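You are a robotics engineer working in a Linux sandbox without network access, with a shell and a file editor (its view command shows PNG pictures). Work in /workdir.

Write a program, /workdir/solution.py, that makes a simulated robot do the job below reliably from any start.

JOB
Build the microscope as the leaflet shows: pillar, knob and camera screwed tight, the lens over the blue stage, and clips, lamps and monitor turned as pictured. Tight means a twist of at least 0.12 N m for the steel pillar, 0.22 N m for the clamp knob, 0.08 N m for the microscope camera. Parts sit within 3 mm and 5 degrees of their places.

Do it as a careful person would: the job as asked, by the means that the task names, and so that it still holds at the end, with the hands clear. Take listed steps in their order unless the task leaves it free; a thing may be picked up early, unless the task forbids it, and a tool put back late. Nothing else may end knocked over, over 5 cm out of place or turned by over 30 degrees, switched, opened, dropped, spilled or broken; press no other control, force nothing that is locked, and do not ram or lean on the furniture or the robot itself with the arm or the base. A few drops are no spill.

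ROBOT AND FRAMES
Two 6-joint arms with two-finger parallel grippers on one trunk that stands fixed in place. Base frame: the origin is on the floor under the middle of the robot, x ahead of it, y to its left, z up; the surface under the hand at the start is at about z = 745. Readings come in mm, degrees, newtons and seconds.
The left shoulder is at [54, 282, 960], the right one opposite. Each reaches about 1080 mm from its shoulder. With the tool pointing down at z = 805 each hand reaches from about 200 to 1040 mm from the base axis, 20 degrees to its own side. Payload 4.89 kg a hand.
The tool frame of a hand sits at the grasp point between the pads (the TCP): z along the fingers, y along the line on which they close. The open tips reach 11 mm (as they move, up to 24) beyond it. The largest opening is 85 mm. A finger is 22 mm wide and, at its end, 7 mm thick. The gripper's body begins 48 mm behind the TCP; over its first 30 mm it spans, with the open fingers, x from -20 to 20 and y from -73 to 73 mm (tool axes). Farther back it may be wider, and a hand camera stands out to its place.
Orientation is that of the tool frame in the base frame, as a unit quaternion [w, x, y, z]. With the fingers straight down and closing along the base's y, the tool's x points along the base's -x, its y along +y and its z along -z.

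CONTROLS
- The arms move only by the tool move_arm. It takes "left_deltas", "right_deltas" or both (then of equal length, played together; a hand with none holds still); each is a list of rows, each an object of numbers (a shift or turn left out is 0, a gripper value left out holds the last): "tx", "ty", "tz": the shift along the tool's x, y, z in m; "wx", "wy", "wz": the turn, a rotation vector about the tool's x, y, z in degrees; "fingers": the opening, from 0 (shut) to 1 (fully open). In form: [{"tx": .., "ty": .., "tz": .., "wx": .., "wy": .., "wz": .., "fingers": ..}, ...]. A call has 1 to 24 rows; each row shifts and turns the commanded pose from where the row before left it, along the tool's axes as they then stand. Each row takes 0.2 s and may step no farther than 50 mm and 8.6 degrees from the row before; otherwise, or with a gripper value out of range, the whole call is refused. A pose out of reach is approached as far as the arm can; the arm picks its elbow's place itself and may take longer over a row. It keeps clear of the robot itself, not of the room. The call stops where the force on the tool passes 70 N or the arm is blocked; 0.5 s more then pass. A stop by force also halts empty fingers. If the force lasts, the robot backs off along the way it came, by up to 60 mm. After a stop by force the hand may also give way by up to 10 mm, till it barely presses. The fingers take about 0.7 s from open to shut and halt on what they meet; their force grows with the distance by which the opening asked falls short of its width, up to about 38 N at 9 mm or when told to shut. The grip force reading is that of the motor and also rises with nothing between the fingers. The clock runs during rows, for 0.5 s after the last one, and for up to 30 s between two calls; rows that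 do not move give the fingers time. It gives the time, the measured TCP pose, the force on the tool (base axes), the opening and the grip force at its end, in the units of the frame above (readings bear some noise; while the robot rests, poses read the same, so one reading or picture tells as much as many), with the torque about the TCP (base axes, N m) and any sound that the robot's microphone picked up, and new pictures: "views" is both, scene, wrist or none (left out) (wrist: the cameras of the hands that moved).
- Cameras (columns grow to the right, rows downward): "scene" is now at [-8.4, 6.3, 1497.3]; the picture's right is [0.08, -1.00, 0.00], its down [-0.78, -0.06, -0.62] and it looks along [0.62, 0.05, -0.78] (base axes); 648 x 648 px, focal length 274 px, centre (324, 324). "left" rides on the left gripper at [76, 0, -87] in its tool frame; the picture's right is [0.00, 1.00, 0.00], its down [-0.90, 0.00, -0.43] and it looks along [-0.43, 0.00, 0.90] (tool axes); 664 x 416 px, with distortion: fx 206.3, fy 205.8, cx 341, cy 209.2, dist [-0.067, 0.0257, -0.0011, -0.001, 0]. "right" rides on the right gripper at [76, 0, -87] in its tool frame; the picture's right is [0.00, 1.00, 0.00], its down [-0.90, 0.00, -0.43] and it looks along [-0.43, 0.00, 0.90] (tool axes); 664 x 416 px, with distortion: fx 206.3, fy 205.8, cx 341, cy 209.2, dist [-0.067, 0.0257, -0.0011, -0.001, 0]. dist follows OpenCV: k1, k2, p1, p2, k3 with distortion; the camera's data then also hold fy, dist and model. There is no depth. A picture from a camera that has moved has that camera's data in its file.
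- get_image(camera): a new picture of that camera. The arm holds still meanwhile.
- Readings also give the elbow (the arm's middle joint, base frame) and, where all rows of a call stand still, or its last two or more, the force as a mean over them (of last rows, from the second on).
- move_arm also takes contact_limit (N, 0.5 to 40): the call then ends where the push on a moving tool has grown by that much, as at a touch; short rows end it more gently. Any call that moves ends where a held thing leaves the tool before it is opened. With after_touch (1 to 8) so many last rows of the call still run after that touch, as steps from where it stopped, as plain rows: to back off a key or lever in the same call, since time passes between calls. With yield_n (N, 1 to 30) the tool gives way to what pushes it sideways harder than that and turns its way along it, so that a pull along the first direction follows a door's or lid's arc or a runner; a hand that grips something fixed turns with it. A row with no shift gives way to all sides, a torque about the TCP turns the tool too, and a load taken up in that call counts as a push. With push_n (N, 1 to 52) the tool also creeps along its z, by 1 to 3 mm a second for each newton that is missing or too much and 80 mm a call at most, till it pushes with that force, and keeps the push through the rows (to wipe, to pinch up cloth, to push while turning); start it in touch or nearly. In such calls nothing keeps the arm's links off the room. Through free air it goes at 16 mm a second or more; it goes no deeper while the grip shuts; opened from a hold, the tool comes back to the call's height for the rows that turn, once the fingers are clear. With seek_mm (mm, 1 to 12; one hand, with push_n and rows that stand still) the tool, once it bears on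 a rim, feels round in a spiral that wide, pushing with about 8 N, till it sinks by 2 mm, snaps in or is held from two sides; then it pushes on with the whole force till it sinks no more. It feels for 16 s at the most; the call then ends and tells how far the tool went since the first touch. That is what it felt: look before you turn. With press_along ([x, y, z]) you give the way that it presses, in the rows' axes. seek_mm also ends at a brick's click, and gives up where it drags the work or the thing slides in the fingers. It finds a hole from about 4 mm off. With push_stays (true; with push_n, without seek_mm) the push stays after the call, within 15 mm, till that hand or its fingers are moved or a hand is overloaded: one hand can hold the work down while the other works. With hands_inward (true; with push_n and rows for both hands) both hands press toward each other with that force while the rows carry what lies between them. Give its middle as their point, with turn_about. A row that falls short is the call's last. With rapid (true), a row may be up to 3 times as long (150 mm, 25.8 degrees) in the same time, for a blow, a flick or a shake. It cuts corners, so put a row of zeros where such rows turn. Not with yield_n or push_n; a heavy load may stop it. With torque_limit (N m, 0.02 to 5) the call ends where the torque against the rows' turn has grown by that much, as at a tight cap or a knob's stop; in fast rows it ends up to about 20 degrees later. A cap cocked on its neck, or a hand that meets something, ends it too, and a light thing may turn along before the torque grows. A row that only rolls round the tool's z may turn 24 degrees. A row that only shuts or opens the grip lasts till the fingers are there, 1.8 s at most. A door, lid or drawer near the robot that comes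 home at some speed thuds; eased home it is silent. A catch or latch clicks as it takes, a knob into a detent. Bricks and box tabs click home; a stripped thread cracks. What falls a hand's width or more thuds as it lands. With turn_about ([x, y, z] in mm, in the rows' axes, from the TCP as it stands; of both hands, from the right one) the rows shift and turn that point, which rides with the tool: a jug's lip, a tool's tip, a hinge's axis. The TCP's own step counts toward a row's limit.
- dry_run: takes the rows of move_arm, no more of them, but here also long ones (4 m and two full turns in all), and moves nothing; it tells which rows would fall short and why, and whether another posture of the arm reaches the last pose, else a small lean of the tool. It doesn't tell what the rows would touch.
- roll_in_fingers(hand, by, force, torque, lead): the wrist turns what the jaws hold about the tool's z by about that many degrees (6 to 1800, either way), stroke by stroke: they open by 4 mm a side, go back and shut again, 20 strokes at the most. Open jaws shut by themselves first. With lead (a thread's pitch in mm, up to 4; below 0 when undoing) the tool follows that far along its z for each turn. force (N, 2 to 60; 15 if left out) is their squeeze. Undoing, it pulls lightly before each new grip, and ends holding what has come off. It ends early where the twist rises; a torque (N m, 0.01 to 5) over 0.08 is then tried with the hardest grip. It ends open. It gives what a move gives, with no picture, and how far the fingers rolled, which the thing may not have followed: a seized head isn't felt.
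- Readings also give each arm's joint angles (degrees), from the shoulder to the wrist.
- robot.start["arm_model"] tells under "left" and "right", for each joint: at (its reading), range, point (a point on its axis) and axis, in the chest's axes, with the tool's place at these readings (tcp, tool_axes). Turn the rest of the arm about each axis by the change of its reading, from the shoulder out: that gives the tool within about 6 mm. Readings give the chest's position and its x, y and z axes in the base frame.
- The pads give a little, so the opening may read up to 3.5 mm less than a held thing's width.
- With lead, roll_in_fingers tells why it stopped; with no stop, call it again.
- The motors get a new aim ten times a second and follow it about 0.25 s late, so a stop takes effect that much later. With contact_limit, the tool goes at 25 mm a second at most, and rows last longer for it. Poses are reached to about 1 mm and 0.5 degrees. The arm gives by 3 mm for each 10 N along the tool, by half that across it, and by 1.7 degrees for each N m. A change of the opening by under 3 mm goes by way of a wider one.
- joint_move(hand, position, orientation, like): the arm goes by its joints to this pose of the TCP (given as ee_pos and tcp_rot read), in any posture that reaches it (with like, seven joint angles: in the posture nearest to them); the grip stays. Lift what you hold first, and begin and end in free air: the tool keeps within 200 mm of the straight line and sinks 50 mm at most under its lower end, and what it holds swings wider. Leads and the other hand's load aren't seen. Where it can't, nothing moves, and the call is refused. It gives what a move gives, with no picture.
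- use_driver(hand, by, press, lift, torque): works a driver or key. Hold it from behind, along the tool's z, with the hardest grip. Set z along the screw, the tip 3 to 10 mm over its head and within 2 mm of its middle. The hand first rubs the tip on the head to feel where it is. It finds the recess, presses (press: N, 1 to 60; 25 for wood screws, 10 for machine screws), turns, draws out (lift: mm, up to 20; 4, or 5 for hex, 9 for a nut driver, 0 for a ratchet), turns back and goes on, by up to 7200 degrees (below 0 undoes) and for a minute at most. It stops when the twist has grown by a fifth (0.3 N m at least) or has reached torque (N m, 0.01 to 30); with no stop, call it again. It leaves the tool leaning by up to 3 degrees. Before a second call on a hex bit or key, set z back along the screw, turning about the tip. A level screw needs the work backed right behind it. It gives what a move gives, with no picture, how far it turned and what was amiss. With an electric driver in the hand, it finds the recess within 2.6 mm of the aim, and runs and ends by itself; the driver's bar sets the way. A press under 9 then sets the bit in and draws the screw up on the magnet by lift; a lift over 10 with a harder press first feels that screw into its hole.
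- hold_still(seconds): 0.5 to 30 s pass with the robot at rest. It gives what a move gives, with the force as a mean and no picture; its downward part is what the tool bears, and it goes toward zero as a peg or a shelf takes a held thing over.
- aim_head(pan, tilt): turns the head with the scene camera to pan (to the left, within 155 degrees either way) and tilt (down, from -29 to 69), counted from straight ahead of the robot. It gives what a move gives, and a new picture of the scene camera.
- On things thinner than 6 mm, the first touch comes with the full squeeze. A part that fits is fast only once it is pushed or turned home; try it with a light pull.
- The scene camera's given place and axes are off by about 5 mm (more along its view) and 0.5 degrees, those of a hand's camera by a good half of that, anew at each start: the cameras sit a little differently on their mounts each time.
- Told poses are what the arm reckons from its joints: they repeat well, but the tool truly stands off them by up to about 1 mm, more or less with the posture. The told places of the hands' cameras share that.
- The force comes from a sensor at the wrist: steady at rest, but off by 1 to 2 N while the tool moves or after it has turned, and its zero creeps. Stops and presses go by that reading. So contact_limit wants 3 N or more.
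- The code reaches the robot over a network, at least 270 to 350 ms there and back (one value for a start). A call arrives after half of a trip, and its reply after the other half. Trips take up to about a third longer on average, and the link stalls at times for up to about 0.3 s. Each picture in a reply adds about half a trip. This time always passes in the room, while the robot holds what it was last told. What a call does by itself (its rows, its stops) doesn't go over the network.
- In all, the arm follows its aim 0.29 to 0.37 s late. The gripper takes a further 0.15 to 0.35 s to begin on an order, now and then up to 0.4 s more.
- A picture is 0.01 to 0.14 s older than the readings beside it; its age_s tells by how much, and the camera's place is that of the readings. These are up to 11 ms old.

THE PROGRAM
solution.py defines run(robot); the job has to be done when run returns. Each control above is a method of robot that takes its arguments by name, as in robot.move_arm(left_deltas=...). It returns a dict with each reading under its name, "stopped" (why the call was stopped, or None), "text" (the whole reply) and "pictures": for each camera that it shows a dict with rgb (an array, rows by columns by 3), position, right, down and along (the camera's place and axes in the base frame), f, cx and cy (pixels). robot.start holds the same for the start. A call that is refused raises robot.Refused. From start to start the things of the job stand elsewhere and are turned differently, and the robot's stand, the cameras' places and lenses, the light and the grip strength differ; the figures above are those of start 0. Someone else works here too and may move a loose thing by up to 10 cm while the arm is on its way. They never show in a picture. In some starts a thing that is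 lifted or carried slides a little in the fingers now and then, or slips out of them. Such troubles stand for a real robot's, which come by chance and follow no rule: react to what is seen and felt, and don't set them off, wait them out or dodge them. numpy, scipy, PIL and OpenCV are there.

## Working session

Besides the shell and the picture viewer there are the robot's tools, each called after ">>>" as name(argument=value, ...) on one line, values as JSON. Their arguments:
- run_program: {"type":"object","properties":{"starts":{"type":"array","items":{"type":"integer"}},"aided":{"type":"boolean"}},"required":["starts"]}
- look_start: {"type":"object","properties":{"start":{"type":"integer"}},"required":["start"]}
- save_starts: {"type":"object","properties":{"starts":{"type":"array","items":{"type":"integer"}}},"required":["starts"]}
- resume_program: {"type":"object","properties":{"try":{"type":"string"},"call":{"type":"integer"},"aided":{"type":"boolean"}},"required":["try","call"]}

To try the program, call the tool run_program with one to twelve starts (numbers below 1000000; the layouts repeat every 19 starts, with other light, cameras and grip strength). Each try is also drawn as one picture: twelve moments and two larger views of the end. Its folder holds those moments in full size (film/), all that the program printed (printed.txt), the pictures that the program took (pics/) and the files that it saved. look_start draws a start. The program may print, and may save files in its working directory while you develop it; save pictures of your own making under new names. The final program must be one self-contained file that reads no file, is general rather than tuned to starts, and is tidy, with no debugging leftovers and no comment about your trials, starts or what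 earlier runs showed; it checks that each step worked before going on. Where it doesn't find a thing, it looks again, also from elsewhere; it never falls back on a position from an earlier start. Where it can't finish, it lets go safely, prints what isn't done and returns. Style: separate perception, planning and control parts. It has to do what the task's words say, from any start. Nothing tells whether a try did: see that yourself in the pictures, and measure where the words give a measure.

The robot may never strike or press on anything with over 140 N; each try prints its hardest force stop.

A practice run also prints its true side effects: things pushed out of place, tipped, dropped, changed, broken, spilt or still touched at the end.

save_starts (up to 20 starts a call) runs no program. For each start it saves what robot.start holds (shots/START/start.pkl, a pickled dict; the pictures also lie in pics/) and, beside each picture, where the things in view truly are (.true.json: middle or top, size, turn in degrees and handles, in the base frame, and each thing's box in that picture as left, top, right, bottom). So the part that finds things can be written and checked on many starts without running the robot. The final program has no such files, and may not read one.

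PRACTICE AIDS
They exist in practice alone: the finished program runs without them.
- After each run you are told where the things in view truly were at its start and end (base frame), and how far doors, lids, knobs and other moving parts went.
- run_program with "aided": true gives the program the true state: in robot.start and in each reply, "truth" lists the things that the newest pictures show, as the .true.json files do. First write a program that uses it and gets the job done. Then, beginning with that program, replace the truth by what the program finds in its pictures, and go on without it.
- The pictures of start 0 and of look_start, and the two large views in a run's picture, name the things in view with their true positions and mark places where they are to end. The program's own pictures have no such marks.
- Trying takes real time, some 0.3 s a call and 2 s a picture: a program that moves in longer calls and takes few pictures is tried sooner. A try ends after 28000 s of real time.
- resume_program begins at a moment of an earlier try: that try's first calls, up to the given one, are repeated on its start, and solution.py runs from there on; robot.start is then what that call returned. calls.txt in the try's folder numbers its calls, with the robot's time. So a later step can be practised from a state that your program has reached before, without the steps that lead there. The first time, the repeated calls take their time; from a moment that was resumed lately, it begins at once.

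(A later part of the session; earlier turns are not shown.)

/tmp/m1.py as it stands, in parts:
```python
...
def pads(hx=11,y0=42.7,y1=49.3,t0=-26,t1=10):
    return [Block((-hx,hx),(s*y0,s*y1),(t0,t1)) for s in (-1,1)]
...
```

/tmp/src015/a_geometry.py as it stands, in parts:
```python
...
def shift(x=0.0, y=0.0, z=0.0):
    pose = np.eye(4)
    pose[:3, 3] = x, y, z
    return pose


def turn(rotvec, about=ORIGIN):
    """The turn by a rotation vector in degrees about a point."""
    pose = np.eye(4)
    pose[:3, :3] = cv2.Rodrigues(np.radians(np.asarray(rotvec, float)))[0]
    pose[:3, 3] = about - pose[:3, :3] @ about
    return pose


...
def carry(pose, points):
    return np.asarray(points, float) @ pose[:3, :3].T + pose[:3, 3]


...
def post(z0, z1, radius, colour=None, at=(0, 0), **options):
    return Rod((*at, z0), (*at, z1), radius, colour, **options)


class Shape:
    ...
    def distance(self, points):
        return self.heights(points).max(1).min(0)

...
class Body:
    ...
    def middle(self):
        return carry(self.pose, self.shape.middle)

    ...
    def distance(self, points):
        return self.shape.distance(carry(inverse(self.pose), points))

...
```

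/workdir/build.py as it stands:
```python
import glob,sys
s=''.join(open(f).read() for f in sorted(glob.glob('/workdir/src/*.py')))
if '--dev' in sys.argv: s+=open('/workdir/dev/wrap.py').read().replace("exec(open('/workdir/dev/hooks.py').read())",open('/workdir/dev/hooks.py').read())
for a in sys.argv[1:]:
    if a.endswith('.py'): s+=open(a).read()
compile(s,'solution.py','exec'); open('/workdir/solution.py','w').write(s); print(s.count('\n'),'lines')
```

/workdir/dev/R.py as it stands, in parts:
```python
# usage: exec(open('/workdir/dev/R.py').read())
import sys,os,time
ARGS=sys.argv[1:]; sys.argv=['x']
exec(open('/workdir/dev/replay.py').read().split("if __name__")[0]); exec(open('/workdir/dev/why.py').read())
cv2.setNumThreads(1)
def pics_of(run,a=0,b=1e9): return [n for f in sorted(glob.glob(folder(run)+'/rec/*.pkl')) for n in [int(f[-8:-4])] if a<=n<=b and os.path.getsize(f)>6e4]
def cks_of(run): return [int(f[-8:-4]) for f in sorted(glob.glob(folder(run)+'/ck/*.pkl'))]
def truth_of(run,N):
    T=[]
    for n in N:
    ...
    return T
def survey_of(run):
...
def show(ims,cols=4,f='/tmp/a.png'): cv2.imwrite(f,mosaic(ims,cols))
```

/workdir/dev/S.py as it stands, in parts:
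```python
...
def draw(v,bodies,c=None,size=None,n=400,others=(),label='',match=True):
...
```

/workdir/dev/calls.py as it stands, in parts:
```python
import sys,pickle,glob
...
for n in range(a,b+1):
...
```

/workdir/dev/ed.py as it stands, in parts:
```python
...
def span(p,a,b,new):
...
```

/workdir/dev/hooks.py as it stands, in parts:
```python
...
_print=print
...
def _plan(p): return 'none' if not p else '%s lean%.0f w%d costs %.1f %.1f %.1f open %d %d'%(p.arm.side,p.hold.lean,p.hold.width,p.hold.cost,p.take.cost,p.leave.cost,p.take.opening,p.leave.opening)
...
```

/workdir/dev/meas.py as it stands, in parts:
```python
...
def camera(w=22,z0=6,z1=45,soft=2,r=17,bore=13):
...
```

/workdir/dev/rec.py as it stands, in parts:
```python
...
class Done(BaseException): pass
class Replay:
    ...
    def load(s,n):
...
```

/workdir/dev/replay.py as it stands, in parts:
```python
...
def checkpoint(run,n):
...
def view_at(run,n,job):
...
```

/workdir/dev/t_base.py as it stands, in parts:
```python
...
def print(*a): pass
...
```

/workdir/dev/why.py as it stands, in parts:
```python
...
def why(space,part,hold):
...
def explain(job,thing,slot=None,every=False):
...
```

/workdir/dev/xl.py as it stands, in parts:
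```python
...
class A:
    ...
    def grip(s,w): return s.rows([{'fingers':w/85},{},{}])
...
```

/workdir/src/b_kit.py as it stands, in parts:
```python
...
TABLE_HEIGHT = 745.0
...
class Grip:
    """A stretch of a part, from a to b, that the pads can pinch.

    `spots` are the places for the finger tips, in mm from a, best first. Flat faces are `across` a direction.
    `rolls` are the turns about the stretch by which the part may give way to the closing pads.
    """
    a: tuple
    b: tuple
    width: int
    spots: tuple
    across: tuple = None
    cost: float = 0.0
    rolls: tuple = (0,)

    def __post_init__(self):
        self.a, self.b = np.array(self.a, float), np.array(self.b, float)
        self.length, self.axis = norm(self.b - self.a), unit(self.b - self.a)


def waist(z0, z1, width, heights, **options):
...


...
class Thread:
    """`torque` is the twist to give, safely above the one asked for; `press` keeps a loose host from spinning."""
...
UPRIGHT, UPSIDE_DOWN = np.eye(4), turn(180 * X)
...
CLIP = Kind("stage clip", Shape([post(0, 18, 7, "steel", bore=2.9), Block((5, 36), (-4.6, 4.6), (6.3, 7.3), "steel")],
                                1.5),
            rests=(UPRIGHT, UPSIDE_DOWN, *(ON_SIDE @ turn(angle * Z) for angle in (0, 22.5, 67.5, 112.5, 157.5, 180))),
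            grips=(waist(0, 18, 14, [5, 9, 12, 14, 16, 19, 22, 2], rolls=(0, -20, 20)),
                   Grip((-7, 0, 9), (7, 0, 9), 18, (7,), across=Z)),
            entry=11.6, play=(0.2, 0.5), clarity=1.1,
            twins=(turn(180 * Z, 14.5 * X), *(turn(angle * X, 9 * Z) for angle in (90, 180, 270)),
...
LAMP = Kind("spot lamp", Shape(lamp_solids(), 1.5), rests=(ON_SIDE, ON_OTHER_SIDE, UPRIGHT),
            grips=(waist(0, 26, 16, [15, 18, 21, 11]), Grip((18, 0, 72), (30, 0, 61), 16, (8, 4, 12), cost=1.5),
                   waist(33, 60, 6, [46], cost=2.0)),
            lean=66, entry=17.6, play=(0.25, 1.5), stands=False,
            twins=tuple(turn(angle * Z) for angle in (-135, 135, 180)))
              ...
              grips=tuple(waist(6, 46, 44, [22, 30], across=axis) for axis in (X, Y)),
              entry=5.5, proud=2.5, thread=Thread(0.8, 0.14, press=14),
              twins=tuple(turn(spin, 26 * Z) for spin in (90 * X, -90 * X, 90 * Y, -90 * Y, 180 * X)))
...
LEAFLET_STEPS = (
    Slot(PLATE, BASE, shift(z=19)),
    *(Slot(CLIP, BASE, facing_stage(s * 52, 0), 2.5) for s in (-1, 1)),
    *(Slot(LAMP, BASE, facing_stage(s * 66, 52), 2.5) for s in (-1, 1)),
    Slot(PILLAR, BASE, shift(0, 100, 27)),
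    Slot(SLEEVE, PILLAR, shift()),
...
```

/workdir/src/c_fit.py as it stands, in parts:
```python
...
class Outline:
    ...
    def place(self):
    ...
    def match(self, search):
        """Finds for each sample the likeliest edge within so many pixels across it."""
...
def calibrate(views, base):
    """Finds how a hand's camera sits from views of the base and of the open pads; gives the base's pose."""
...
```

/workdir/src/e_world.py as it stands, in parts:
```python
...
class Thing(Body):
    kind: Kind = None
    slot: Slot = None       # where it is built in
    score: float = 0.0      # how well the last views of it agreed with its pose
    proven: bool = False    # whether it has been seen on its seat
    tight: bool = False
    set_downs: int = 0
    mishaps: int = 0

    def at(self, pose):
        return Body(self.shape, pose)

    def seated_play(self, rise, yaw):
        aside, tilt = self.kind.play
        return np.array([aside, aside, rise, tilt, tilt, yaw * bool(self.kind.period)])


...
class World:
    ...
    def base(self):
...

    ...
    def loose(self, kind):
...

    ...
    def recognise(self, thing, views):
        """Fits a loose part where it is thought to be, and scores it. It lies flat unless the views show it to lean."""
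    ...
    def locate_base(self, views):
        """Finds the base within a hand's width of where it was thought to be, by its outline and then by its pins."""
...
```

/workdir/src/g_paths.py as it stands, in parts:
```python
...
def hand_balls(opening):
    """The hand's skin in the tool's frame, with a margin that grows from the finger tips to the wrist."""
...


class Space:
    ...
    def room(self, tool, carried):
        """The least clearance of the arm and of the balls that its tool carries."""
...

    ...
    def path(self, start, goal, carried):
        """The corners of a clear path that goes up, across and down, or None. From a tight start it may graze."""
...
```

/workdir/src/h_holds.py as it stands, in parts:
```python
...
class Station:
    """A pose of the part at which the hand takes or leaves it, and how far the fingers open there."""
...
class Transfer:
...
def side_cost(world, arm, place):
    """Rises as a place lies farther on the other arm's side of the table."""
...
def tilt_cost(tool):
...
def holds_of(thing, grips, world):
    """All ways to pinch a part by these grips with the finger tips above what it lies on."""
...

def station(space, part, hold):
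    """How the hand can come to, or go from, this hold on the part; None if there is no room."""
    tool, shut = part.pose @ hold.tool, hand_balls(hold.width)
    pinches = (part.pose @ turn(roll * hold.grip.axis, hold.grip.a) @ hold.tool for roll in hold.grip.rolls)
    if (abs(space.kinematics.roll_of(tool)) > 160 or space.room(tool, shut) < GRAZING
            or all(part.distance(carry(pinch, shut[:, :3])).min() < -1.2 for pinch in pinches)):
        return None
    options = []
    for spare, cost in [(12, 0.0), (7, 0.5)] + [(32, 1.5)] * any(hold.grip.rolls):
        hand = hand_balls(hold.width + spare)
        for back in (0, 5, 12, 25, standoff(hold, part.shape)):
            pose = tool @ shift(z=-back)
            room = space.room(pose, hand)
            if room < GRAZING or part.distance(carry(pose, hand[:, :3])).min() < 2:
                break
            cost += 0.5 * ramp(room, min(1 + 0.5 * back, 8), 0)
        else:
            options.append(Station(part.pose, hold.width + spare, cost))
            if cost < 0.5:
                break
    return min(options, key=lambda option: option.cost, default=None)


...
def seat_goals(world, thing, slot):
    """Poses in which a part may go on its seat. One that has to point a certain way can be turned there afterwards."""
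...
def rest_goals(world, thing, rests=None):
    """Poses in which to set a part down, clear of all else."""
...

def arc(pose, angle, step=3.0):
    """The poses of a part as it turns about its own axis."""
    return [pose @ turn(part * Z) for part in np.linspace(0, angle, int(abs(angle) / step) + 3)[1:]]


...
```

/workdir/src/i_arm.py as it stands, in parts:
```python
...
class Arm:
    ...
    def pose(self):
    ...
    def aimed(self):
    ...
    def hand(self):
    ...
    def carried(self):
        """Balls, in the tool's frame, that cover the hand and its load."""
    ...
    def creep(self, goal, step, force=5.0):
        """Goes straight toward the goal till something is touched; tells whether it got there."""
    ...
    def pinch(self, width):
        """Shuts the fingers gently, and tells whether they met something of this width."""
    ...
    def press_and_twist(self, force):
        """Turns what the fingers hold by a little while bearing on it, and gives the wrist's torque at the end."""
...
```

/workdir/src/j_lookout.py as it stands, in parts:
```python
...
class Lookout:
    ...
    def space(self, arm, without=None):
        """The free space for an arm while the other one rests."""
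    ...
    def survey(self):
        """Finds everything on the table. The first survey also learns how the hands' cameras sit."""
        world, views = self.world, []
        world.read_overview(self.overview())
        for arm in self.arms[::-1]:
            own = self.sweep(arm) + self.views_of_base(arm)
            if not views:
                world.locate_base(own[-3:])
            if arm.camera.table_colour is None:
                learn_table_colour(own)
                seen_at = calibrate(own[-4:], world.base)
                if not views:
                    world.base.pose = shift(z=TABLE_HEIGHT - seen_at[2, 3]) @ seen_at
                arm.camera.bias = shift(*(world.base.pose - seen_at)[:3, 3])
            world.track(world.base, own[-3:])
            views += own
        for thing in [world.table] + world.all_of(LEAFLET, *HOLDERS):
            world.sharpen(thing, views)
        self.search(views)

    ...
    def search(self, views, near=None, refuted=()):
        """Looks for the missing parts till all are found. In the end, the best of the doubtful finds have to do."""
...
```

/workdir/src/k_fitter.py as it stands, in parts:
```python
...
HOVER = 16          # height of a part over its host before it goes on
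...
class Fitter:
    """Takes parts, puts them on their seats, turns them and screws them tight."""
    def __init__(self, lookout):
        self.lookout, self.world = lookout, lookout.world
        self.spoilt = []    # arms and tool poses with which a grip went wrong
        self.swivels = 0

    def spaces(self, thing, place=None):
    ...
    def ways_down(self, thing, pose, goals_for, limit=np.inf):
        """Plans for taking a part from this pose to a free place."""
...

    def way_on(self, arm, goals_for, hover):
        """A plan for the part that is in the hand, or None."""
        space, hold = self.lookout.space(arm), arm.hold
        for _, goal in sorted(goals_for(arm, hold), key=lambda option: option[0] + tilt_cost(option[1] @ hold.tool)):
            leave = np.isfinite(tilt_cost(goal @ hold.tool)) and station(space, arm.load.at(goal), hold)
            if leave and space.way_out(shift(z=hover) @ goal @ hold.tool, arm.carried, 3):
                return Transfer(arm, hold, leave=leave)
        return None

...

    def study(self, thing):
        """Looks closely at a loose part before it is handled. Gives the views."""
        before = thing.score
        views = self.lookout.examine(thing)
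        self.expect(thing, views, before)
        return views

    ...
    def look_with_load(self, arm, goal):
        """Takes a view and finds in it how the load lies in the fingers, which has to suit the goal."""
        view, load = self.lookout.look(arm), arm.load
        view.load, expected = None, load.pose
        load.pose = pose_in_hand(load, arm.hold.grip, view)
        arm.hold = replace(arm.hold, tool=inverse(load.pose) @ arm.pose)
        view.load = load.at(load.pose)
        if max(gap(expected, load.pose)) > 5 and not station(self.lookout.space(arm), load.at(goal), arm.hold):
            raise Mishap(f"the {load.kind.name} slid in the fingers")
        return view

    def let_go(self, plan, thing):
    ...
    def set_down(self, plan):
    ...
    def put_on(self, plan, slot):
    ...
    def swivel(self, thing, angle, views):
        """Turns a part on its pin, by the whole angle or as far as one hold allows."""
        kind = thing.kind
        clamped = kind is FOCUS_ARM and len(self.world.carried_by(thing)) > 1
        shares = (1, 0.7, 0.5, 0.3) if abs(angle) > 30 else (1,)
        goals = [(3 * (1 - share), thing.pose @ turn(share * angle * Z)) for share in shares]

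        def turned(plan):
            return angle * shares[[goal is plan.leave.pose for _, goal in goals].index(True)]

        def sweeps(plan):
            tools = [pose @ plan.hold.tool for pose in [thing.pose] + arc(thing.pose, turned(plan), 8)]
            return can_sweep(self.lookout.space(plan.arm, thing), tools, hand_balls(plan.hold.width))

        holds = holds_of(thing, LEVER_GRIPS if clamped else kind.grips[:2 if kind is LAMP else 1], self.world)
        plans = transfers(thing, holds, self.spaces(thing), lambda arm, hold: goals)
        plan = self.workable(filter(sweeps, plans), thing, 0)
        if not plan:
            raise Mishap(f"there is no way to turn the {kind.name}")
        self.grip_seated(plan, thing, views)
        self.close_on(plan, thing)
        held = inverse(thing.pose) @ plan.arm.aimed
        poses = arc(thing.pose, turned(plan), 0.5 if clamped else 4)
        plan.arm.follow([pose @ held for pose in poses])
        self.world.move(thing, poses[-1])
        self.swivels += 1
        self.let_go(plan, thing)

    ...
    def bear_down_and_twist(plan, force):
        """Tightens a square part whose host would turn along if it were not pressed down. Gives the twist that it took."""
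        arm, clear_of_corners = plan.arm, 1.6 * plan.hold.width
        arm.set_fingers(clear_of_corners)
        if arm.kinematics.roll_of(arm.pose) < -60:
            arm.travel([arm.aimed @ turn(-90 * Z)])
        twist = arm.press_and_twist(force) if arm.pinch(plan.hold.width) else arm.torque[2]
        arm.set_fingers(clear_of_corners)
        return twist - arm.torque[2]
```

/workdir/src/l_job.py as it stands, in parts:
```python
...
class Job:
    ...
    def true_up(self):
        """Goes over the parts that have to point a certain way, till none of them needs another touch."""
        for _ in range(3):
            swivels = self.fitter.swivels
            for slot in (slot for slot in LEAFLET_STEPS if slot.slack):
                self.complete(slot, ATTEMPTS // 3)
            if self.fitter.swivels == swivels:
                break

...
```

```bash
cd /workdir && export OMP_NUM_THREADS=1 && cat > /tmp/t.py <<'E'
exec(open('/workdir/dev/R.py').read())
job=checkpoint('19_73',216); W=job.world; arm=job.lookout.active; L=job.lookout
sp=L.space(arm); h=arm.hold; t=arm.load
_print(h.tool)
_print(Counter(why(sp,t.at(p),h) for c,p in seat_goals(W,t,LEAFLET_STEPS[4])(arm,h)))
_print(Counter(why(sp,t.at(p),h) for c,p in rest_goals(W,t)(arm,h)))
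_print(t.distance(carry(t.pose@h.tool,hand_balls(16)[:,:3])).min())
show([draw(view_at('19_73',n,job),[t],n=500,size=160) for n in pics_of('19_73',213,216)]*2,2)
Fitter.in_reach=lambda *a:True
run='19_65'
job=checkpoint(run,245); W=job.world
clip=W.loose(CLIP)[0]
W.recognise(clip,[view_at(run,n,job) for n in (241,244)])
explain(job,clip,None,True)
arm=job.lookout.arms[0]; sp=job.lookout.space(arm,clip); up=rest_goals(W,clip,[(0.0,UPRIGHT)])
for h in holds_of(clip,CLIP.grips,W):
    if station(sp,clip,h) and h.lean<65: _print(round(h.lean),h.tool[:3,3],round(h.cost,1),round(station(sp,clip,h).cost,1),Counter(why(sp,clip.at(p),h) for c,p in up(arm,h)))
for i,p in zip(range(3),job.fitter.ways_down(clip,clip.pose,up)): _print(_plan(p))
E
python3 /tmp/t.py
```

```text
[[ 0.2  1.  -0.2  3.7]
 [ 0.7 -0.3 -0.7 12.8]
 [-0.7  0.  -0.7 27.6]
 [ 0.   0.   0.   1. ]]
Counter({'open': 16, 'roll': 5, 'hand spot lamp': 3})
Counter({'hand table': 57, 'open': 50, 'roll': 36, 'ik': 23, 'links wall': 23, 'links small monitor': 14, 'links leaflet': 7, 'hand parts board': 5, 'hand base': 3, 'hand peg board': 3, 'links steel pillar': 3, 'links spot lamp': 2, 'hand stage clip': 1, 'hand clamp knob': 1, 'hand small monitor': 1, 'hand leaflet': 1, 'hand stage plate': 1, 'hand focus arm': 1, 'hand brass washer': 1})
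-0.078780174
stage clip [542.   88.2 765.4] z [-0. -1. -0.] x [-0.4  0.   0.9] 92 holds; base [561.2 -17.  745.1] -96 table [762.3 -55.8 745. ]
  left {'hand table': 10, 'hand base': 14, 'hand stage plate': 6, 'ok': 36, 'hand peg board': 7, 'open': 3, 'self': 14, 'hand stage clip': 2}
   good [(90, 14, np.float64(0.5)), (90, 14, np.float64(0.5)), (105, 14, np.float64(0.5)), (105, 14, np.float64(0.5)), (90, 14, np.float64(0.6)), (90, 14, np.float64(0.6)), (105, 14, np.float64(0.7)), (105, 14, np.float64(0.7))]
  right {'links zoom lens': 10, 'hand base': 14, 'hand stage plate': 1, 'ok': 23, 'hand peg board': 6, 'open': 14, 'ik': 6, 'self': 14, 'hand table': 2, 'hand stage clip': 2}
   good [(90, 14, np.float64(0.5)), (90, 14, np.float64(0.5)), (105, 14, np.float64(0.5)), (105, 14, np.float64(0.5)), (90, 14, np.float64(0.6)), (90, 14, np.float64(0.6)), (105, 14, np.float64(0.7)), (105, 14, np.float64(0.7))]
60 [19.3 -8.  13.4] 1.2 1.8 Counter({'ik': 50, 'roll': 17, 'links wall': 11, 'links table': 10, 'links small monitor': 9, 'hand table': 9, 'hand peg board': 6, 'links spacer sleeve': 2, 'hand parts board': 1, 'links microscope camera': 1, 'links zoom lens': 1, 'links spot lamp': 1, 'hand stage clip': 1, 'links base': 1})
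60 [19.3 -8.  17.4] 1.4 2.3 Counter({'ik': 50, 'roll': 17, 'links wall': 11, 'links table': 9, 'links small monitor': 9, 'hand table': 9, 'hand peg board': 5, 'links spacer sleeve': 2, 'hand parts board': 1, 'links microscope camera': 1, 'links brass washer': 1, 'links zoom lens': 1, 'links spot lamp': 1, 'hand stage clip': 1, 'hand base': 1, 'links base': 1})
60 [19.3 -8.  13.4] 1.2 1.8 Counter({'roll': 30, 'ik': 29, 'links table': 25, 'hand table': 14, 'links wall': 9, 'links small monitor': 7, 'links spacer sleeve': 2, 'links microscope camera': 1, 'links zoom lens': 1, 'links spot lamp': 1, 'links base': 1})
60 [19.3 -8.  17.4] 1.4 2.3 Counter({'roll': 30, 'ik': 29, 'links table': 24, 'hand table': 14, 'links wall': 9, 'links small monitor': 7, 'links spacer sleeve': 2, 'links microscope camera': 1, 'links brass washer': 1, 'links zoom lens': 1, 'links spot lamp': 1, 'links base': 1})
45 [17.8 -7.4 15. ] 2.5 2.6 Counter({'hand table': 37, 'ik': 30, 'roll': 24, 'links wall': 12, 'links zoom lens': 9, 'links small monitor': 7, 'links spacer sleeve': 1})
```

View /tmp/a.png

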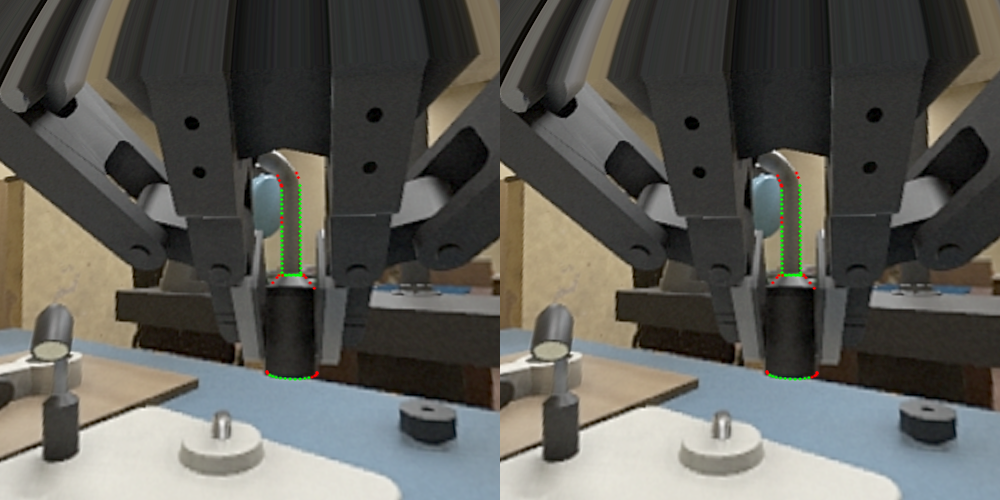

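```bash
cd /workdir && export OMP_NUM_THREADS=1 && cat dev/t_base.py; cat > /tmp/e.py <<'E'
import sys; sys.path.insert(0,'/workdir/dev'); from ed import *
sub('h','''def station(space, part, hold):
    """How the hand can come to, or go from, this hold on the part; None if there is no room."""
''','''def station(space, part, hold, held=False):
    """How the hand can come to, or go from, this hold; None if there is no room. It may brush a part that it held."""
''')
sub('h','''            or all(part.distance(carry(pinch, shut[:, :3])).min() < -1.2 for pinch in pinches)):''',
'''            or not held and all(part.distance(carry(pinch, shut[:, :3])).min() < -1.2 for pinch in pinches)):''')
sub('h','''part.distance(carry(pose, hand[:, :3])).min() < 2:''','''part.distance(carry(pose, hand[:, :3])).min() < (-2 if held else 2):''')
sub('h','''def arc(pose''','''def goals_as_held(world, thing, carried):
    """Poses in which a part, tilted as it now is, or else the hand that holds it, just touches a free place."""
    def goals_for(arm, hold):
        lowest = carry(thing.pose @ hold.tool, carried[:, :3])[:, 2].min()
        grounded = shift(*-thing.middle[:2], 3 - lowest) @ thing.pose
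        return [(cost + side_cost(world, arm, spot), shift(*spot) @ turn(yaw * Z) @ grounded)
                for cost, spot in free_spots(world, thing) for yaw in range(0, 360, 30)]

    return goals_for


def arc(pose''')
span('k','    def way_on(','    def study(','''    def way_on(self, arm, goals_for, hover, lift=0):
        """A plan for the part that is in the hand, or None. With a lift, the part is left so far above its goal."""
        space, hold = self.lookout.space(arm), arm.hold
        goals = [(cost + tilt_cost(goal @ hold.tool), shift(z=lift) @ goal) for cost, goal in goals_for(arm, hold)]
        stations = (station(space, arm.load.at(goal), hold, held=True)
                    for cost, goal in sorted(goals, key=lambda option: option[0]) if np.isfinite(cost))
        return next((Transfer(arm, hold, leave=leave) for leave in itertools.islice(filter(None, stations), 20)
                     if space.path(arm.aimed, shift(z=hover) @ leave.pose @ hold.tool, arm.carried)), None)

    def unload(self, arm, slot=None):
        """Goes on with a part that is still in the hand after a mishap: to its slot, or else to a free place."""
        thing, world = arm.load, self.world
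        if plan := slot and self.way_on(arm, seat_goals(world, thing, slot), thing.kind.entry + HOVER):
            return self.put_on(plan, slot)
        choices = itertools.product((rest_goals(world, thing), goals_as_held(world, thing, arm.carried)), (0, 8))
        if plan := next(filter(None, (self.way_on(arm, goals, HOVER, lift) for goals, lift in choices)), None):
            return self.set_down(plan)
        arm.creep(shift(z=TABLE_HEIGHT - arm.aimed[2, 3]) @ arm.aimed, 2)
        return self.let_go(Transfer(arm, arm.hold, leave=Station(thing.pose, arm.hold.width + 12, 0)), thing)

''')
sub('k','''not station(self.lookout.space(arm), load.at(goal), arm.hold):''','''not station(self.lookout.space(arm), load.at(goal), arm.hold, True):''')
sub('j','''                seen_at = calibrate(own[-4:], world.base)
                if not views:
                    world.base.pose = shift(z=TABLE_HEIGHT - seen_at[2, 3]) @ seen_at
                arm.camera.bias = shift(*(world.base.pose - seen_at)[:3, 3])
''','''                if not views:
                    calibrate(own[-4:], world.base)
                    world.locate_base(own[-3:])
                seen_at = calibrate(own[-4:], world.base)
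                if not views:
                    world.base.pose = shift(z=TABLE_HEIGHT - seen_at[2, 3]) @ seen_at
                arm.camera.bias = shift(*(world.base.pose - seen_at)[:3, 3])
''')
E
python3 /tmp/e.py; python3 build.py --dev
```

```text
exec(open('/workdir/dev/R.py').read())
_say=lambda *a:0
_lb=World.locate_base
def lb(w,views):
    t0=time.time(); m0=w.base.middle; sc=[]
    global max
    def max(*a,**k):
        import builtins
        if 'key' in k and k['key'].__name__=='likeness':
            sc.extend(k['key'](p) for p in a[0]); return a[0][int(np.argmax(sc))]
        return builtins.max(*a,**k)
    _lb(w,views)
    T=[t for t in _S['robot'].truth if t['name'].endswith('base')][0]
    _print(run,'first',(m0-T['centre'])[:2].round(),'err',(w.base.middle-T['centre'])[:2],'%.1f'%wrap(heading(w.base.pose[:3,0])-T['yaw']),len(sc),['%.2f'%s for s in sorted(sc)[::-1][:3]],'%.0fs'%(time.time()-t0),flush=True)
    raise Done('')
World.locate_base=lb
def print(*a): pass
for run in ARGS: replay(run,0)
2655 lines
```

```bash
cd /workdir && export OMP_NUM_THREADS=1 && python3 - <<'E'
s=open('dev/t_base.py').read()
s=s.replace("    raise Done('')","    if views[0].camera.table_colour is not None: raise Done('')")
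open('dev/t_base.py','w').write(s)
E
(python3 dev/t_base.py 19_62 16_51 19_58 16_54 > /tmp/o1 2>&1 & python3 dev/t_base.py 16_49 15_42 19_75 19_65 > /tmp/o2 2>&1; wait); cat /tmp/o1 /tmp/o2
```

```text
19_62 first [  9. -14.] err [ 2.5 -2.6] -0.3 30 ['0.99', '0.98', '0.75'] 21s
19_62 first [ 3. -3.] err [ 0.1 -0.6] -0.2 30 ['1.40', '1.08', '0.80'] 17s
16_51 first [10.  2.] err [0.8 0.1] -0.0 30 ['0.88', '0.88', '0.70'] 21s
16_51 first [1. 0.] err [ 0.5 -0.6] -0.3 30 ['1.45', '1.08', '0.76'] 18s
19_58 first [21. -1.] err [-1.2  1.2] 0.1 30 ['0.84', '0.62', '0.58'] 20s
19_58 first [-1.  1.] err [-0.9 -0.4] 0.0 30 ['1.41', '1.06', '0.86'] 19s
16_54 first [22. -1.] err [ 2.  -2.8] -0.6 30 ['1.01', '0.70', '0.55'] 19s
16_54 first [ 2. -3.] err [ 0.7 -0.7] -0.6 30 ['1.47', '1.05', '0.72'] 19s
16_49 first [-0. -8.] err [3.2 4.9] 0.6 30 ['0.69', '0.68', '0.55'] 18s
16_49 first [3. 5.] err [0.1 0.2] 0.5 30 ['1.34', '1.05', '0.74'] 17s
15_42 first [5. 3.] err [ 2.3 -1.5] 0.7 30 ['0.75', '0.72', '0.59'] 22s
15_42 first [ 2. -2.] err [ 1.1 -0.2] 0.5 30 ['1.42', '1.09', '0.78'] 17s
19_75 first [11.  1.] err [-0.9  0.9] 0.0 30 ['1.23', '0.89', '0.70'] 17s
19_75 first [-1.  1.] err [-0.2  0.6] 0.0 30 ['1.43', '1.06', '0.79'] 23s
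19_65 first [ 9. -4.] err [ 1.3 -0.1] -0.5 30 ['0.86', '0.60', '0.59'] 23s
19_65 first [ 1. -0.] err [ 0. -2.] -0.4 30 ['1.43', '1.06', '0.75'] 19s
```

```bash
cd /workdir && for s in 57 69 71; do echo "== $s"; grep "!!\|MOVED\|twist\|SEEK\|SURVEY\|swivel" runs/019_start$s/trace.txt | cut -c1-130; done
```

```text
== 57
   2 SURVEY
 101   MOVED stage clip [59. 24.  0.] yaw -11.0 tilt 0 0
 110 !! Mishap: the stage clip was not where it had been seen.
 137   SEEK [ -0.5   3.3 -13.9]
 143 swivel -3.2
 162 swivel -2.7
 180 swivel -4.6
 199 swivel -3.3
 218 swivel -3.6
 237 swivel -3.1
 256 swivel -3.5
 272   MOVED stage clip [-1.  0.  0.] yaw -3.0 tilt 0 0
 340 swivel -9.4
 356   MOVED spot lamp [ 2. -1.  0.] yaw -10.0 tilt 3 3
 397 !! Mishap: the spot lamp was not where it had been seen.
 496   MOVED steel pillar [ 0.  0. -6.] yaw 0.0 tilt 0 0
 561   SEEK [ -0.5  -0.9 -12.9]
 568 swivel 1.4
 611   SEEK [ -2.2   2.4 -13.1]
 667   MOVED clamp knob [ 0.  0. -8.] yaw -25.0 tilt 0 0
 676 swivel 1.3
 822 twist 0.25
 824 !! Mishap: the microscope camera did not come tight.
 827   MOVED microscope camera [ 0.  1. -3.] yaw -30.0 tilt 0 0
 847 twist 0.23
 915 swivel 2.9
 983 !! END calls 984 pictures 210 real 1798 cpu 199 mem 296
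== 69
   2 SURVEY
 263 swivel -2.5
 278   MOVED spot lamp [ 0. -1.  0.] yaw -3.0 tilt 3 3
 331   MOVED steel pillar [ 0.  0. -6.] yaw 0.0 tilt 0 0
 362   SEEK [ -1.6  -0.4 -22.7]
 464   SEEK [-0.8  0.  -4.4]
 490   MOVED clamp knob [ 0.  0. -8.] yaw -31.0 tilt 0 0
 556   SEEK [-0.5  3.1 -1.4]
 580 twist 0.07
 582 !! Mishap: the microscope camera did not come tight.
 585   MOVED microscope camera [-1.  0. -3.] yaw -29.0 tilt 0 0
 605 twist 0.04
 607 !! Mishap: the microscope camera did not come tight.
 630 twist 0.11
 632 !! Mishap: the microscope camera did not come tight.
 655 twist 0.06
 657 !! Mishap: the microscope camera did not come tight.
 660   MOVED zoom lens [ 3.  1. -1.] yaw -118.0 tilt 0 0
 660   MOVED microscope camera [3. 0. 0.] yaw -90.0 tilt 0 0
 680 twist 0.07
 682 !! Mishap: the microscope camera did not come tight.
 705 twist 0.06
 707 !! Mishap: the microscope camera did not come tight.
 710   MOVED spot lamp [-2.  1.  0.] yaw -3.0 tilt 0 3
 730 twist 0.06
 732 !! Mishap: the microscope camera did not come tight.
 755 twist 0.06
 757 !! Mishap: the microscope camera did not come tight.
 780 twist 0.06
 782 !! Mishap: the microscope camera did not come tight.
 785   MOVED zoom lens [-3.  0.  0.] yaw -149.0 tilt 0 0
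 785   MOVED microscope camera [-3.  0.  0.] yaw -149.0 tilt 0 0
 805 twist 0.11
 875 swivel 3.6
 891   MOVED spot lamp [ 1. -1.  0.] yaw 3.0 tilt 3 2
 936 !! END calls 937 pictures 191 real 2347 cpu 198 mem 297
== 71
   2 SURVEY
  90   SEEK [  1.5  -1.4 -13.8]
 141 !! Mishap: the stage clip was not where it had been seen.
 331   MOVED steel pillar [ 0.  0. -6.] yaw 0.0 tilt 0 0
 486   MOVED clamp knob [ 0.  0. -8.] yaw -21.0 tilt 0 0
 494 swivel 1.6
 589 twist 0.05
 591 !! Mishap: the microscope camera did not come tight.
 594   MOVED microscope camera [ 1.  0. -3.] yaw -31.0 tilt 0 0
 614 twist 0.07
 616 !! Mishap: the microscope camera did not come tight.
 619   MOVED zoom lens [ 4. -1.  0.] yaw -68.0 tilt 0 0
 641 twist 0.18
 645   MOVED focus arm [3. 1. 1.] yaw -4.0 tilt 2 0
 645   MOVED zoom lens [ 3.  0. -1.] yaw -20.0 tilt 0 0
 645   MOVED microscope camera [ 5. -1.  0.] yaw -57.0 tilt 0 0
 655 swivel 3.4
 671   MOVED focus arm [-3. -1.  1.] yaw 4.0 tilt 0 0
 671   MOVED zoom lens [-5.  0.  1.] yaw 3.0 tilt 0 0
 671   MOVED microscope camera [-5.  1.  1.] yaw 3.0 tilt 0 0
 698   SEEK [ -2.4   0.4 -20. ]
 741 !! END calls 742 pictures 164 real 1691 cpu 198 mem 317
```

```bash
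cd /workdir && for d in runs/01[3-9]_*; do [ -f $d/trace.txt ] || continue; echo "$(basename $d): $(awk '/==  microscope camera/{f=1} f&&/ roll | twist /{printf "%s%s ", ($2=="roll"?"r":"t"), ($2=="roll"?substr($3,1,1) int($4):$3)}' $d/trace.txt | cut -c1-170)"; done | grep -v ": $"; sed -n '/^ 137/,/^ 275/p' runs/019_start57/trace.txt | grep "seated\|plan\|pinch" | cut -c1-150; python3 dev/calls.py 19_69 596 607 | cut -c1-260
```

```text
015_start45: rF720 rF533 t0.41 t0.37 t0.37 
016_start47: rF720 rF720 t0.28 t0.3 t0.32 
016_start48: rF720 rF720 t0.03 t0.02 t0.01 rF720 rF720 t-0.01 t-0.05 t-0.11 
016_start49: rF720 rF720 t-0.05 t0.0 t-0.01 rF720 rF720 t0.07 t0.05 t0.03 rT0 rT0 rT0 rT0 
016_start51: rF720 rF720 t0.07 t0.1 t0.08 rT14 rT0 
016_start53: rF720 rF720 t0.16 t0.16 t0.16 rF720 rF720 t0.17 t0.21 t0.2 
016_start55: rF720 rF720 t0.18 t0.18 t0.18 rF720 rF720 t0.25 t0.26 t0.27 
019_start57: rF720 rF720 t0.25 rF720 rF720 t0.23 
019_start69: rF720 rF720 t0.07 rF720 rF720 t0.04 rF720 rF720 t0.11 rF720 rF720 t0.06 rF720 rF720 t0.07 rF720 rF720 t0.06 rF720 rF720 t0.06 rF720 rF720 t0.06 rF720 rF720 t0.06 rF720 rF
019_start71: rF720 rF720 t0.05 rF720 rF720 t0.07 rF720 rF720 t0.18 
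 143 seated  stage clip sc0.57 tilt0 err[-1.5  1.2 -0.3] truetilt0 dyaw-0.6 off seat [ 0. -0.2 -0.1 -0. 0. 3.2]
 145 plan left lean0 w14 costs 0.2 0.0 0.0 open 26 26 0.3s
 154 pinch 14 13.6 [-0.2  0.3 -0.3]
 162 seated  stage clip sc0.52 tilt0 err[-0.5  1.1 -0.5] truetilt0 dyaw-0.1 off seat [-0.1 -0.5 -0.3 -0. -0.1 2.7]
 164 plan left lean0 w14 costs 0.2 0.0 0.0 open 26 26 0.2s
 173 pinch 14 13.6 [ 0.4 -0.6 -0.4]
 180 seated  stage clip sc0.57 tilt0 err[-0.8  1.2 -0.7] truetilt0 dyaw0.8 off seat [ 0.1 -0.3 -0.4 -0.3 0.3 4.6]
 182 plan left lean0 w14 costs 0.2 0.0 0.0 open 26 26 0.1s
 191 pinch 14 13.6 [ 0.1 -0.1  0.3]
 199 seated  stage clip sc0.51 tilt0 err[-1.1  1.1 -0.9] truetilt0 dyaw-0.4 off seat [ 0.3 -0.5 -0.5 -0.2 0.2 3.3]
 201 plan left lean0 w14 costs 0.2 0.0 0.0 open 26 26 0.1s
 210 pinch 14 13.6 [ 0.2  0.2 -0.4]
 218 seated  stage clip sc0.52 tilt0 err[-1.2  1.2 -0.8] truetilt0 dyaw-0.1 off seat [ 0.1 -0.5 -0.7 -0.2 -0.1 3.6]
 220 plan left lean0 w14 costs 0.2 0.0 0.0 open 26 26 0.1s
 229 pinch 14 13.6 [-0.1 -0.4 -0.1]
 237 seated  stage clip sc0.50 tilt0 err[-1.3  1.1 -0.5] truetilt0 dyaw0.4 off seat [ 0.2 -0.6 -0.4 -0.2 -0.1 3.1]
 239 plan left lean0 w14 costs 0.2 0.0 0.0 open 26 26 0.2s
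 248 pinch 14 13.6 [-0.2 -0.5 -0.3]
 256 seated  stage clip sc0.51 tilt0 err[-1.   1.1 -0.6] truetilt0 dyaw-0.3 off seat [ 0.4 -0.5 -0.6 -0.3 -0.1 3.5]
 258 plan left lean0 w14 costs 0.2 0.0 0.0 open 26 26 0.1s
 267 pinch 14 13.6 [-0.5  1.1  1.5]
 275 seated  stage clip sc0.50 tilt0 err[-0.7  1.  -0.4] truetilt0 dyaw-0.0 off seat [ 0.3 -0.5 -0.5 -0.2 -0.2 0.7]
596 move 8 5.0 t2166 [502.4, 15.2, 965.3] F [0.4, -0.6, 0.4] M [0.08, 0.05, 0.0] o 56.4 j6 -42.3  
597 move 8 4 t2169 [502.7, 15.3, 953.7] F [-0.1, 0.1, -0.2] M [-0.01, 0.01, -0.01] o 56.4 j6 -42.3  
598 move 6 t2171 [503.5, 14.5, 953.8] F [-0.1, 0.2, -0.8] M [-0.03, -0.01, 0.0] o 56.4 j6 -42.1  
599 roll 720 30 0.14 0.8 t2218 [503.1, 15.8, 956.2] F [0.0, -2.9, 6.7] M [0.45, 0.03, -0.08] o 65.3 j6 138.1 720.0 
600 roll 720 30 0.14 0.8 t2273 [503.5, 15.4, 957.4] F [0.1, -3.0, 5.8] M [0.46, 0.05, -0.06] o 65.3 j6 138.3 720.0 
601 move 2 t2274 [503.5, 15.4, 957.4] F [-0.3, -3.2, 6.1] M [0.48, 0.0, -0.07] o 70.5 j6 138.3  
602 move 18 t2279 [503.3, 15.3, 956.9] F [0.4, -0.9, 2.7] M [0.15, 0.08, -0.06] o 70.5 j6 48.1  
603 move 5 t2282 [503.3, 15.5, 957.1] F [0.4, -0.8, 3.1] M [0.15, 0.07, -0.05] o 43.9 j6 48.2  
604 move 1 t2283 [503.3, 15.5, 957.1] F [0.2, -1.0, 3.0] M [0.19, 0.05, -0.05] o 43.9 j6 48.2  
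605 move 20 14 True t2288 [503.1, 15.1, 956.3] F [-1.2, -3.7, 12.9] M [0.35, 0.11, 0.04] o 43.9 j6 78.0  
606 move 2 t2290 [503.3, 15.0, 952.3] F [-0.1, -1.9, 4.3] M [0.3, 0.02, -0.05] o 70.5 j6 78.2  
607 move 11 t2293 [503.1, 14.9, 992.3] F [0.2, -2.2, 3.5] M [0.34, 0.06, -0.06] o 70.5 j6 78.2  
```

```bash
cd /workdir && cat dev/calls.py | head -20; cat > /tmp/t.py <<'E'
import pickle,glob,os,re,numpy as np
for d in sorted(glob.glob('runs/01[3-9]_*')):
    if not os.path.exists(d+'/trace.txt'): continue
    N=[int(l.split()[0]) for l in open(d+'/trace.txt') if re.match(r' *\d+ twist',l)]
    out=[]
    for n in N:
        if n+1 in N: continue
        k=n
        while k-1 in N: k-=1
        R=[pickle.load(open(f'{d}/rec/{m:04d}.pkl','rb')) for m in (k-1,n,n+1,n+2)]
        R=[r.get('reply',r) for r in R]
        s='left' if R[1]['left_opening']<46 and R[1]['left_opening']>41 and abs(R[1]['left_ee_pos'][2]-955)<15 else 'right'
        F=[r[s+'_wrist_force'][2] for r in R]; M=[r[s+'_torque'][2] for r in R]
        out.append('F %.0f %.0f %.0f M %.2f/%.2f'%(F[0],F[1],F[3],M[1]-M[0],M[1]-M[2]))
    if out: print(d[5:],' | '.join(out[:5]))
E
python3 /tmp/t.py
```

```text
import sys,pickle,glob
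run,a,b=sys.argv[1],int(sys.argv[2]),int(sys.argv[3])
f='/workdir/runs/%03d_start%s'%(int(run.split('_')[0]),run.split('_')[1])
for n in range(a,b+1):
    d=pickle.load(open(f'{f}/rec/{n:04d}.pkl','rb')); name,kw=d['call']
    h=kw.get('hand') or next((k[:-7] for k in kw if 'deltas' in k),None)
    o={k:(len(v) if 'deltas' in k else v) for k,v in kw.items() if k not in('hand','press_along')}
    if h+'_ee_pos' in d if h else 0: print(n,name[:4],*o.values(),'t%.0f'%d['clock'],d[h+'_ee_pos'],'F',d[h+'_wrist_force'],'M',d[h+'_torque'],'o',d[h+'_opening'],'j6',d[h+'_joint angles'][-1],d.get('fingers rolled',''),(d['stopped'] or '')[:70],*[l[:110] for l in d['text'].split('\n') if 'heard' in l or 'reach' in l or 'felt' in l])
    else: print(n,name,d['text'][:100].replace('\n',' '))
015_start45 F 2 15 -1 M 0.22/0.15
016_start47 F 3 14 4 M 0.20/0.11
016_start48 F -0 14 -0 M 0.11/0.14 | F -1 12 -1 M 0.05/0.12
016_start49 F -1 14 -1 M 0.12/0.17 | F 3 14 -0 M 0.11/0.15
016_start51 F 0 12 0 M 0.13/0.14
016_start53 F 3 14 4 M 0.11/0.09 | F 2 15 4 M 0.14/0.11
016_start55 F 1 14 1 M 0.13/0.13 | F -1 14 -1 M 0.19/0.16
019_start57 F 3 12 0 M 0.16/0.12 | F 0 13 -0 M 0.17/0.15
019_start69 F 3 15 3 M 0.11/0.12 | F 3 13 4 M 0.09/0.09 | F 2 14 3 M 0.15/0.14 | F 3 14 4 M 0.11/0.10 | F 4 13 4 M 0.10/0.13
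019_start71 F 4 15 5 M 0.11/0.09 | F 7 13 6 M 0.10/0.09 | F -1 16 -1 M 0.19/0.20
```

```bash
cd /workdir && cat runs/01[4-9]_*/trace.txt | grep "pinch 14 " | awk '{print $4}' | sort | uniq -c | tr '\n' ';'; echo; cat runs/01[4-9]_*/trace.txt | grep "pinch 16 " | awk '{print $4}' | sort | uniq -c | tr '\n' ';'; echo; python3 dev/calls.py 19_57 170 177 | cut -c1-200; python3 dev/calls.py 19_57 264 271 | cut -c1-200; cat > /tmp/t.py <<'E'
import glob,re,os
for f in sorted(glob.glob('runs/01[4-9]_*/trace.txt')):
    L=open(f).read().split('\n'); out=[]
    for i,l in enumerate(L):
        if ' swivel' in l:
            pre=[x for x in L[:i] if ' seated' in x][-1]; post=[x for x in L[i:] if ' seated' in x]; pin=[x for x in L[i:] if ' pinch' in x]
            if not post or not pin: continue
            def true(x):
                m=re.search(r'dyaw(\S+) off seat \[(.*)\]',x)
                return float(m[2].split()[-1])-float(m[1]) if m else float('nan')
            out.append('%s %s→%.1f(%s)'%(pre.split()[3][:4],l.split()[2],true(post[0])-true(pre),pin[0].split()[3]))
    if out: print(f[6:16],'; '.join(out))
E
python3 /tmp/t.py
```

```text
      2 13.2;      3 13.3;      7 13.5;     34 13.6;     16 13.7;      5 13.9;      1 14.0;      7 14.1;
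      2 15.6;      6 15.9;      4 16.0;      1 16.1;      3 16.3;      4 16.4;      1 16.5;      1 16.6;     26 16.7;     34 16.8;      4 16.9;      2 17.2;
170 move 8 5.0 t505 [440.9, 73.9, 804.5] F [-0.5, 0.6, -0.9] M [-0.08, -0.08, 0.0] o 25.6 j6 -39.8  
171 move 8 4 t508 [441.2, 73.8, 792.4] F [-0.4, 0.8, 0.9] M [-0.1, -0.04, -0.01] o 25.6 j6 -39.8  
172 move 5 t510 [441.2, 73.7, 792.6] F [0.1, 0.3, 0.3] M [-0.02, 0.03, 0.0] o 13.6 j6 -39.8  
173 move 1 t511 [441.2, 73.7, 792.6] F [0.0, 0.2, 0.5] M [-0.01, 0.01, 0.0] o 13.6 j6 -39.8  
174 move 2 t513 [441.2, 73.7, 792.6] F [0.0, -0.3, 0.5] M [0.04, 0.0, 0.0] o 13.6 j6 -42.4  
175 move 4 t515 [441.2, 73.7, 792.6] F [0.1, -0.5, 0.7] M [0.07, 0.02, -0.01] o 26.0 j6 -42.4  
176 move 10 t518 [440.4, 73.6, 832.1] F [-0.3, -0.5, -0.4] M [0.08, -0.03, -0.02] o 26.0 j6 -42.3  
177 move 12 t522 [441.9, 59.0, 855.9] F [-0.3, 0.0, -0.6] M [0.0, -0.03, 0.0] o 26.0 j6 -31.3  
264 move 8 5.0 t729 [441.4, 73.7, 805.7] F [-0.5, -0.2, 0.1] M [0.02, -0.09, 0.0] o 26.4 j6 -39.3  
265 move 8 4 t732 [441.4, 73.7, 793.7] F [0.4, -0.8, -0.3] M [0.11, 0.07, -0.02] o 26.4 j6 -39.3  
266 move 5 t734 [441.4, 73.7, 794.0] F [-0.1, 0.3, 1.1] M [-0.07, 0.07, -0.01] o 13.6 j6 -39.3  
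267 move 1 t736 [441.4, 73.7, 794.0] F [-0.1, 0.3, 1.2] M [-0.09, 0.07, -0.01] o 13.6 j6 -39.3  
268 move 2 t737 [441.3, 73.7, 794.0] F [-0.8, 0.2, 2.1] M [-0.12, -0.06, 0.02] o 13.6 j6 -42.8  
269 move 4 t739 [441.1, 73.8, 793.7] F [0.4, 0.0, -0.5] M [0.0, 0.05, -0.01] o 25.6 j6 -42.8  
270 move 11 t742 [441.8, 74.2, 833.3] F [-1.0, -0.5, -1.7] M [0.08, -0.13, -0.02] o 25.6 j6 -42.8  
271 move 12 t746 [442.1, 59.6, 857.1] F [-0.2, 0.7, -1.4] M [-0.11, -0.01, -0.01] o 25.6 j6 -31.6  
14_start52 lamp 2.6→3.9(16.8); lamp -4.3→-6.9(16.8)
15_start38 clip -7.6→-4.0(13.6); clip -3.9→-0.9(13.6); lamp -14.0→-14.0(16.7)
15_start39 lamp 14.9→16.0(16.8)
15_start40 lamp 5.3→4.9(16.7)
15_start41 lamp 14.1→14.0(16.7)
15_start42 lamp 6.2→8.0(16.3); lamp 22.7→23.0(16.7)
15_start43 clip -2.6→1.9(13.7); clip -4.2→-1.0(13.7); clip -3.2→-0.0(13.7); clip -2.9→0.1(13.7); clip -3.1→0.9(13.7); clip -3.7→-0.9(13.7); clip -3.2→-1.1(13.7); lamp 8.5→8.0(16.7)
15_start45 arm 1.9→2.0(49.5)
16_start47 arm 2.7→2.9(49.7)
16_start48 lamp -13.7→-19.1(16.8); lamp 4.2→4.0(16.8); arm 1.3→1.1(49.6)
16_start49 arm 1.9→0.0(49.6); arm 1.8→2.1(49.6); arm -1.2→-1.0(49.6); lamp 4.2→4.8(16.3)
16_start51 clip 13.7→14.1(13.5); lamp -13.1→-12.0(16.7); arm 1.6→2.0(49.7)
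16_start53 lamp 28.9→28.1(16.8); arm -0.9→-0.9(50.0); clip -6.0→-12.0(13.3); clip 5.9→1.1(13.6); clip 4.5→0.9(13.6); clip 3.5→0.0(13.3); clip 2.8→6.0(13.6)
16_start55 arm 1.2→2.1(49.6)
19_start57 clip -3.2→-1.0(13.6); clip -2.7→1.0(13.6); clip -4.6→-0.1(13.6); clip -3.3→0.0(13.6); clip -3.6→-1.0(13.6); clip -3.1→1.1(13.6); clip -3.5→-3.1(13.6); lamp -9.4→-10.0(16.4); arm 1.4→-0.0(40.0); arm 1.3→1.1(49.6); lamp 2.9→2.9(16.4)
19_start69 lamp -2.5→-2.9(16.9); lamp 3.6→3.8(16.4)
19_start71 arm 1.6→2.0(49.6); arm 3.4→4.1(53.2)
19_start73 lamp 10.8→11.9(16.8)
```

```bash
cd /workdir && export OMP_NUM_THREADS=1 && cat > /tmp/e.py <<'E'
import sys; sys.path.insert(0,'/workdir/dev'); from ed import *
sub('b','''    `rolls` are the turns about the stretch by which the part may give way to the closing pads.
''','''    `spares` tell by how much wider the fingers may open to get round it, best first.
''')
sub('b','''    rolls: tuple = (0,)
''','''    spares: tuple = (12, 7)
''')
sub('b','''            grips=(waist(0, 18, 14, [5, 9, 12, 14, 16, 19, 22, 2], rolls=(0, -20, 20)),
                   Grip((-7, 0, 9), (7, 0, 9), 18, (7,), across=Z)),
''','''            grips=(waist(0, 18, 14, [5, 2], across=Y), waist(0, 18, 14, [9, 12, 14, 16, 19, 22], cost=0.15),
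                   Grip((-7, 0, 9), (7, 0, 9), 18, (7,), across=Z), waist(0, 18, 14, [9, 12], cost=1.5, spares=(32,))),
''')
sub('b','Thread(0.8, 0.14, press=14)','Thread(0.8, 0.12, press=16)')
sub('h','''    pinches = (part.pose @ turn(roll * hold.grip.axis, hold.grip.a) @ hold.tool for roll in hold.grip.rolls)
''','')
sub('h','''all(part.distance(carry(pinch, shut[:, :3])).min() < -1.2 for pinch in pinches)):''','''part.distance(carry(tool, shut[:, :3])).min() < -1.2):''')
sub('h','''    for spare, cost in [(12, 0.0), (7, 0.5)] + [(32, 1.5)] * any(hold.grip.rolls):
        hand = hand_balls(hold.width + spare)
''','''    for rank, spare in enumerate(hold.grip.spares):
        hand, cost = hand_balls(hold.width + spare), 0.5 * rank
''')
sub('k','''        twist = arm.press_and_twist(force) if arm.pinch(plan.hold.width) else arm.torque[2]
''','''        push = float(np.clip(force + arm.force[2], 1, 2 * force))
        twist = arm.press_and_twist(push) if arm.pinch(plan.hold.width) else arm.torque[2]
''')
sub('k','kind.grips[:2 if kind is LAMP else 1]','kind.grips[:2]')
sub('k','''        self.swivels = 0
''','')
sub('k','''        self.swivels += 1
''','''        thing.swivels += 1
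''')
sub('k','''        """Turns a part on its pin, by the whole angle or as far as one hold allows."""
        kind = thing.kind
''','''        """Turns a part on its pin, by the whole angle or as far as one hold allows; a little more if it lagged before."""
        kind = thing.kind
        angle += 0.5 * np.sign(angle) * thing.slot.slack * (thing.swivels % 3)
''')
sub('e','''    set_downs: int = 0
''','''    set_downs: int = 0
    swivels: int = 0
''')
sub('l','''            swivels = self.fitter.swivels
''','''            swivels = [thing.swivels for thing in self.world.assembly]
''')
sub('l','''            if self.fitter.swivels == swivels:
''','''            if swivels == [thing.swivels for thing in self.world.assembly]:
''')
E
python3 /tmp/e.py; sed -i '/^Fitter.swivels=0/d' dev/hooks.py; sed -i "s/^_hook(Arm,'press_and_twist'.*/_hook(Arm,'press_and_twist',lambda a,f:a.torque[2],lambda m,r,a,f:_say('twist %.2f push %.0f'%(r-m,f)))/" dev/hooks.py; python3 build.py --dev; cat dev/t_plan2.py | head -30; cat dev/plan_all.sh
```

```text
2655 lines
exec(open('/workdir/dev/R.py').read()); exec(open('/workdir/dev/fake.py').read())
for run in ARGS:
    job=checkpoint(run,cks_of(run)[1]); out.clear(); t0=time.time()
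    try:
        for slot in work_order():
            if not job.world.built_in(slot): out.append('|'+slot.kind.name.split()[-1][:3])
            assert any(job.advance(slot) for _ in range(8))
    except (Mishap,AssertionError) as e: out.append('BAD '+str(e))
    _print(run,' '.join(out),'%.0fs'%(time.time()-t0),flush=True)
cd /workdir; export OMP_NUM_THREADS=1 OPENBLAS_NUM_THREADS=1; (python3 dev/t_plan.py 0 1 2 3 4 5 6 7 8 9 > /tmp/o1 2>&1 &  python3 dev/t_plan.py 10 11 12 13 14 15 16 17 18 >/tmp/o2 2>&1; wait); cat /tmp/o1 /tmp/o2 | grep -v "Not done" | cut -c1-330
```

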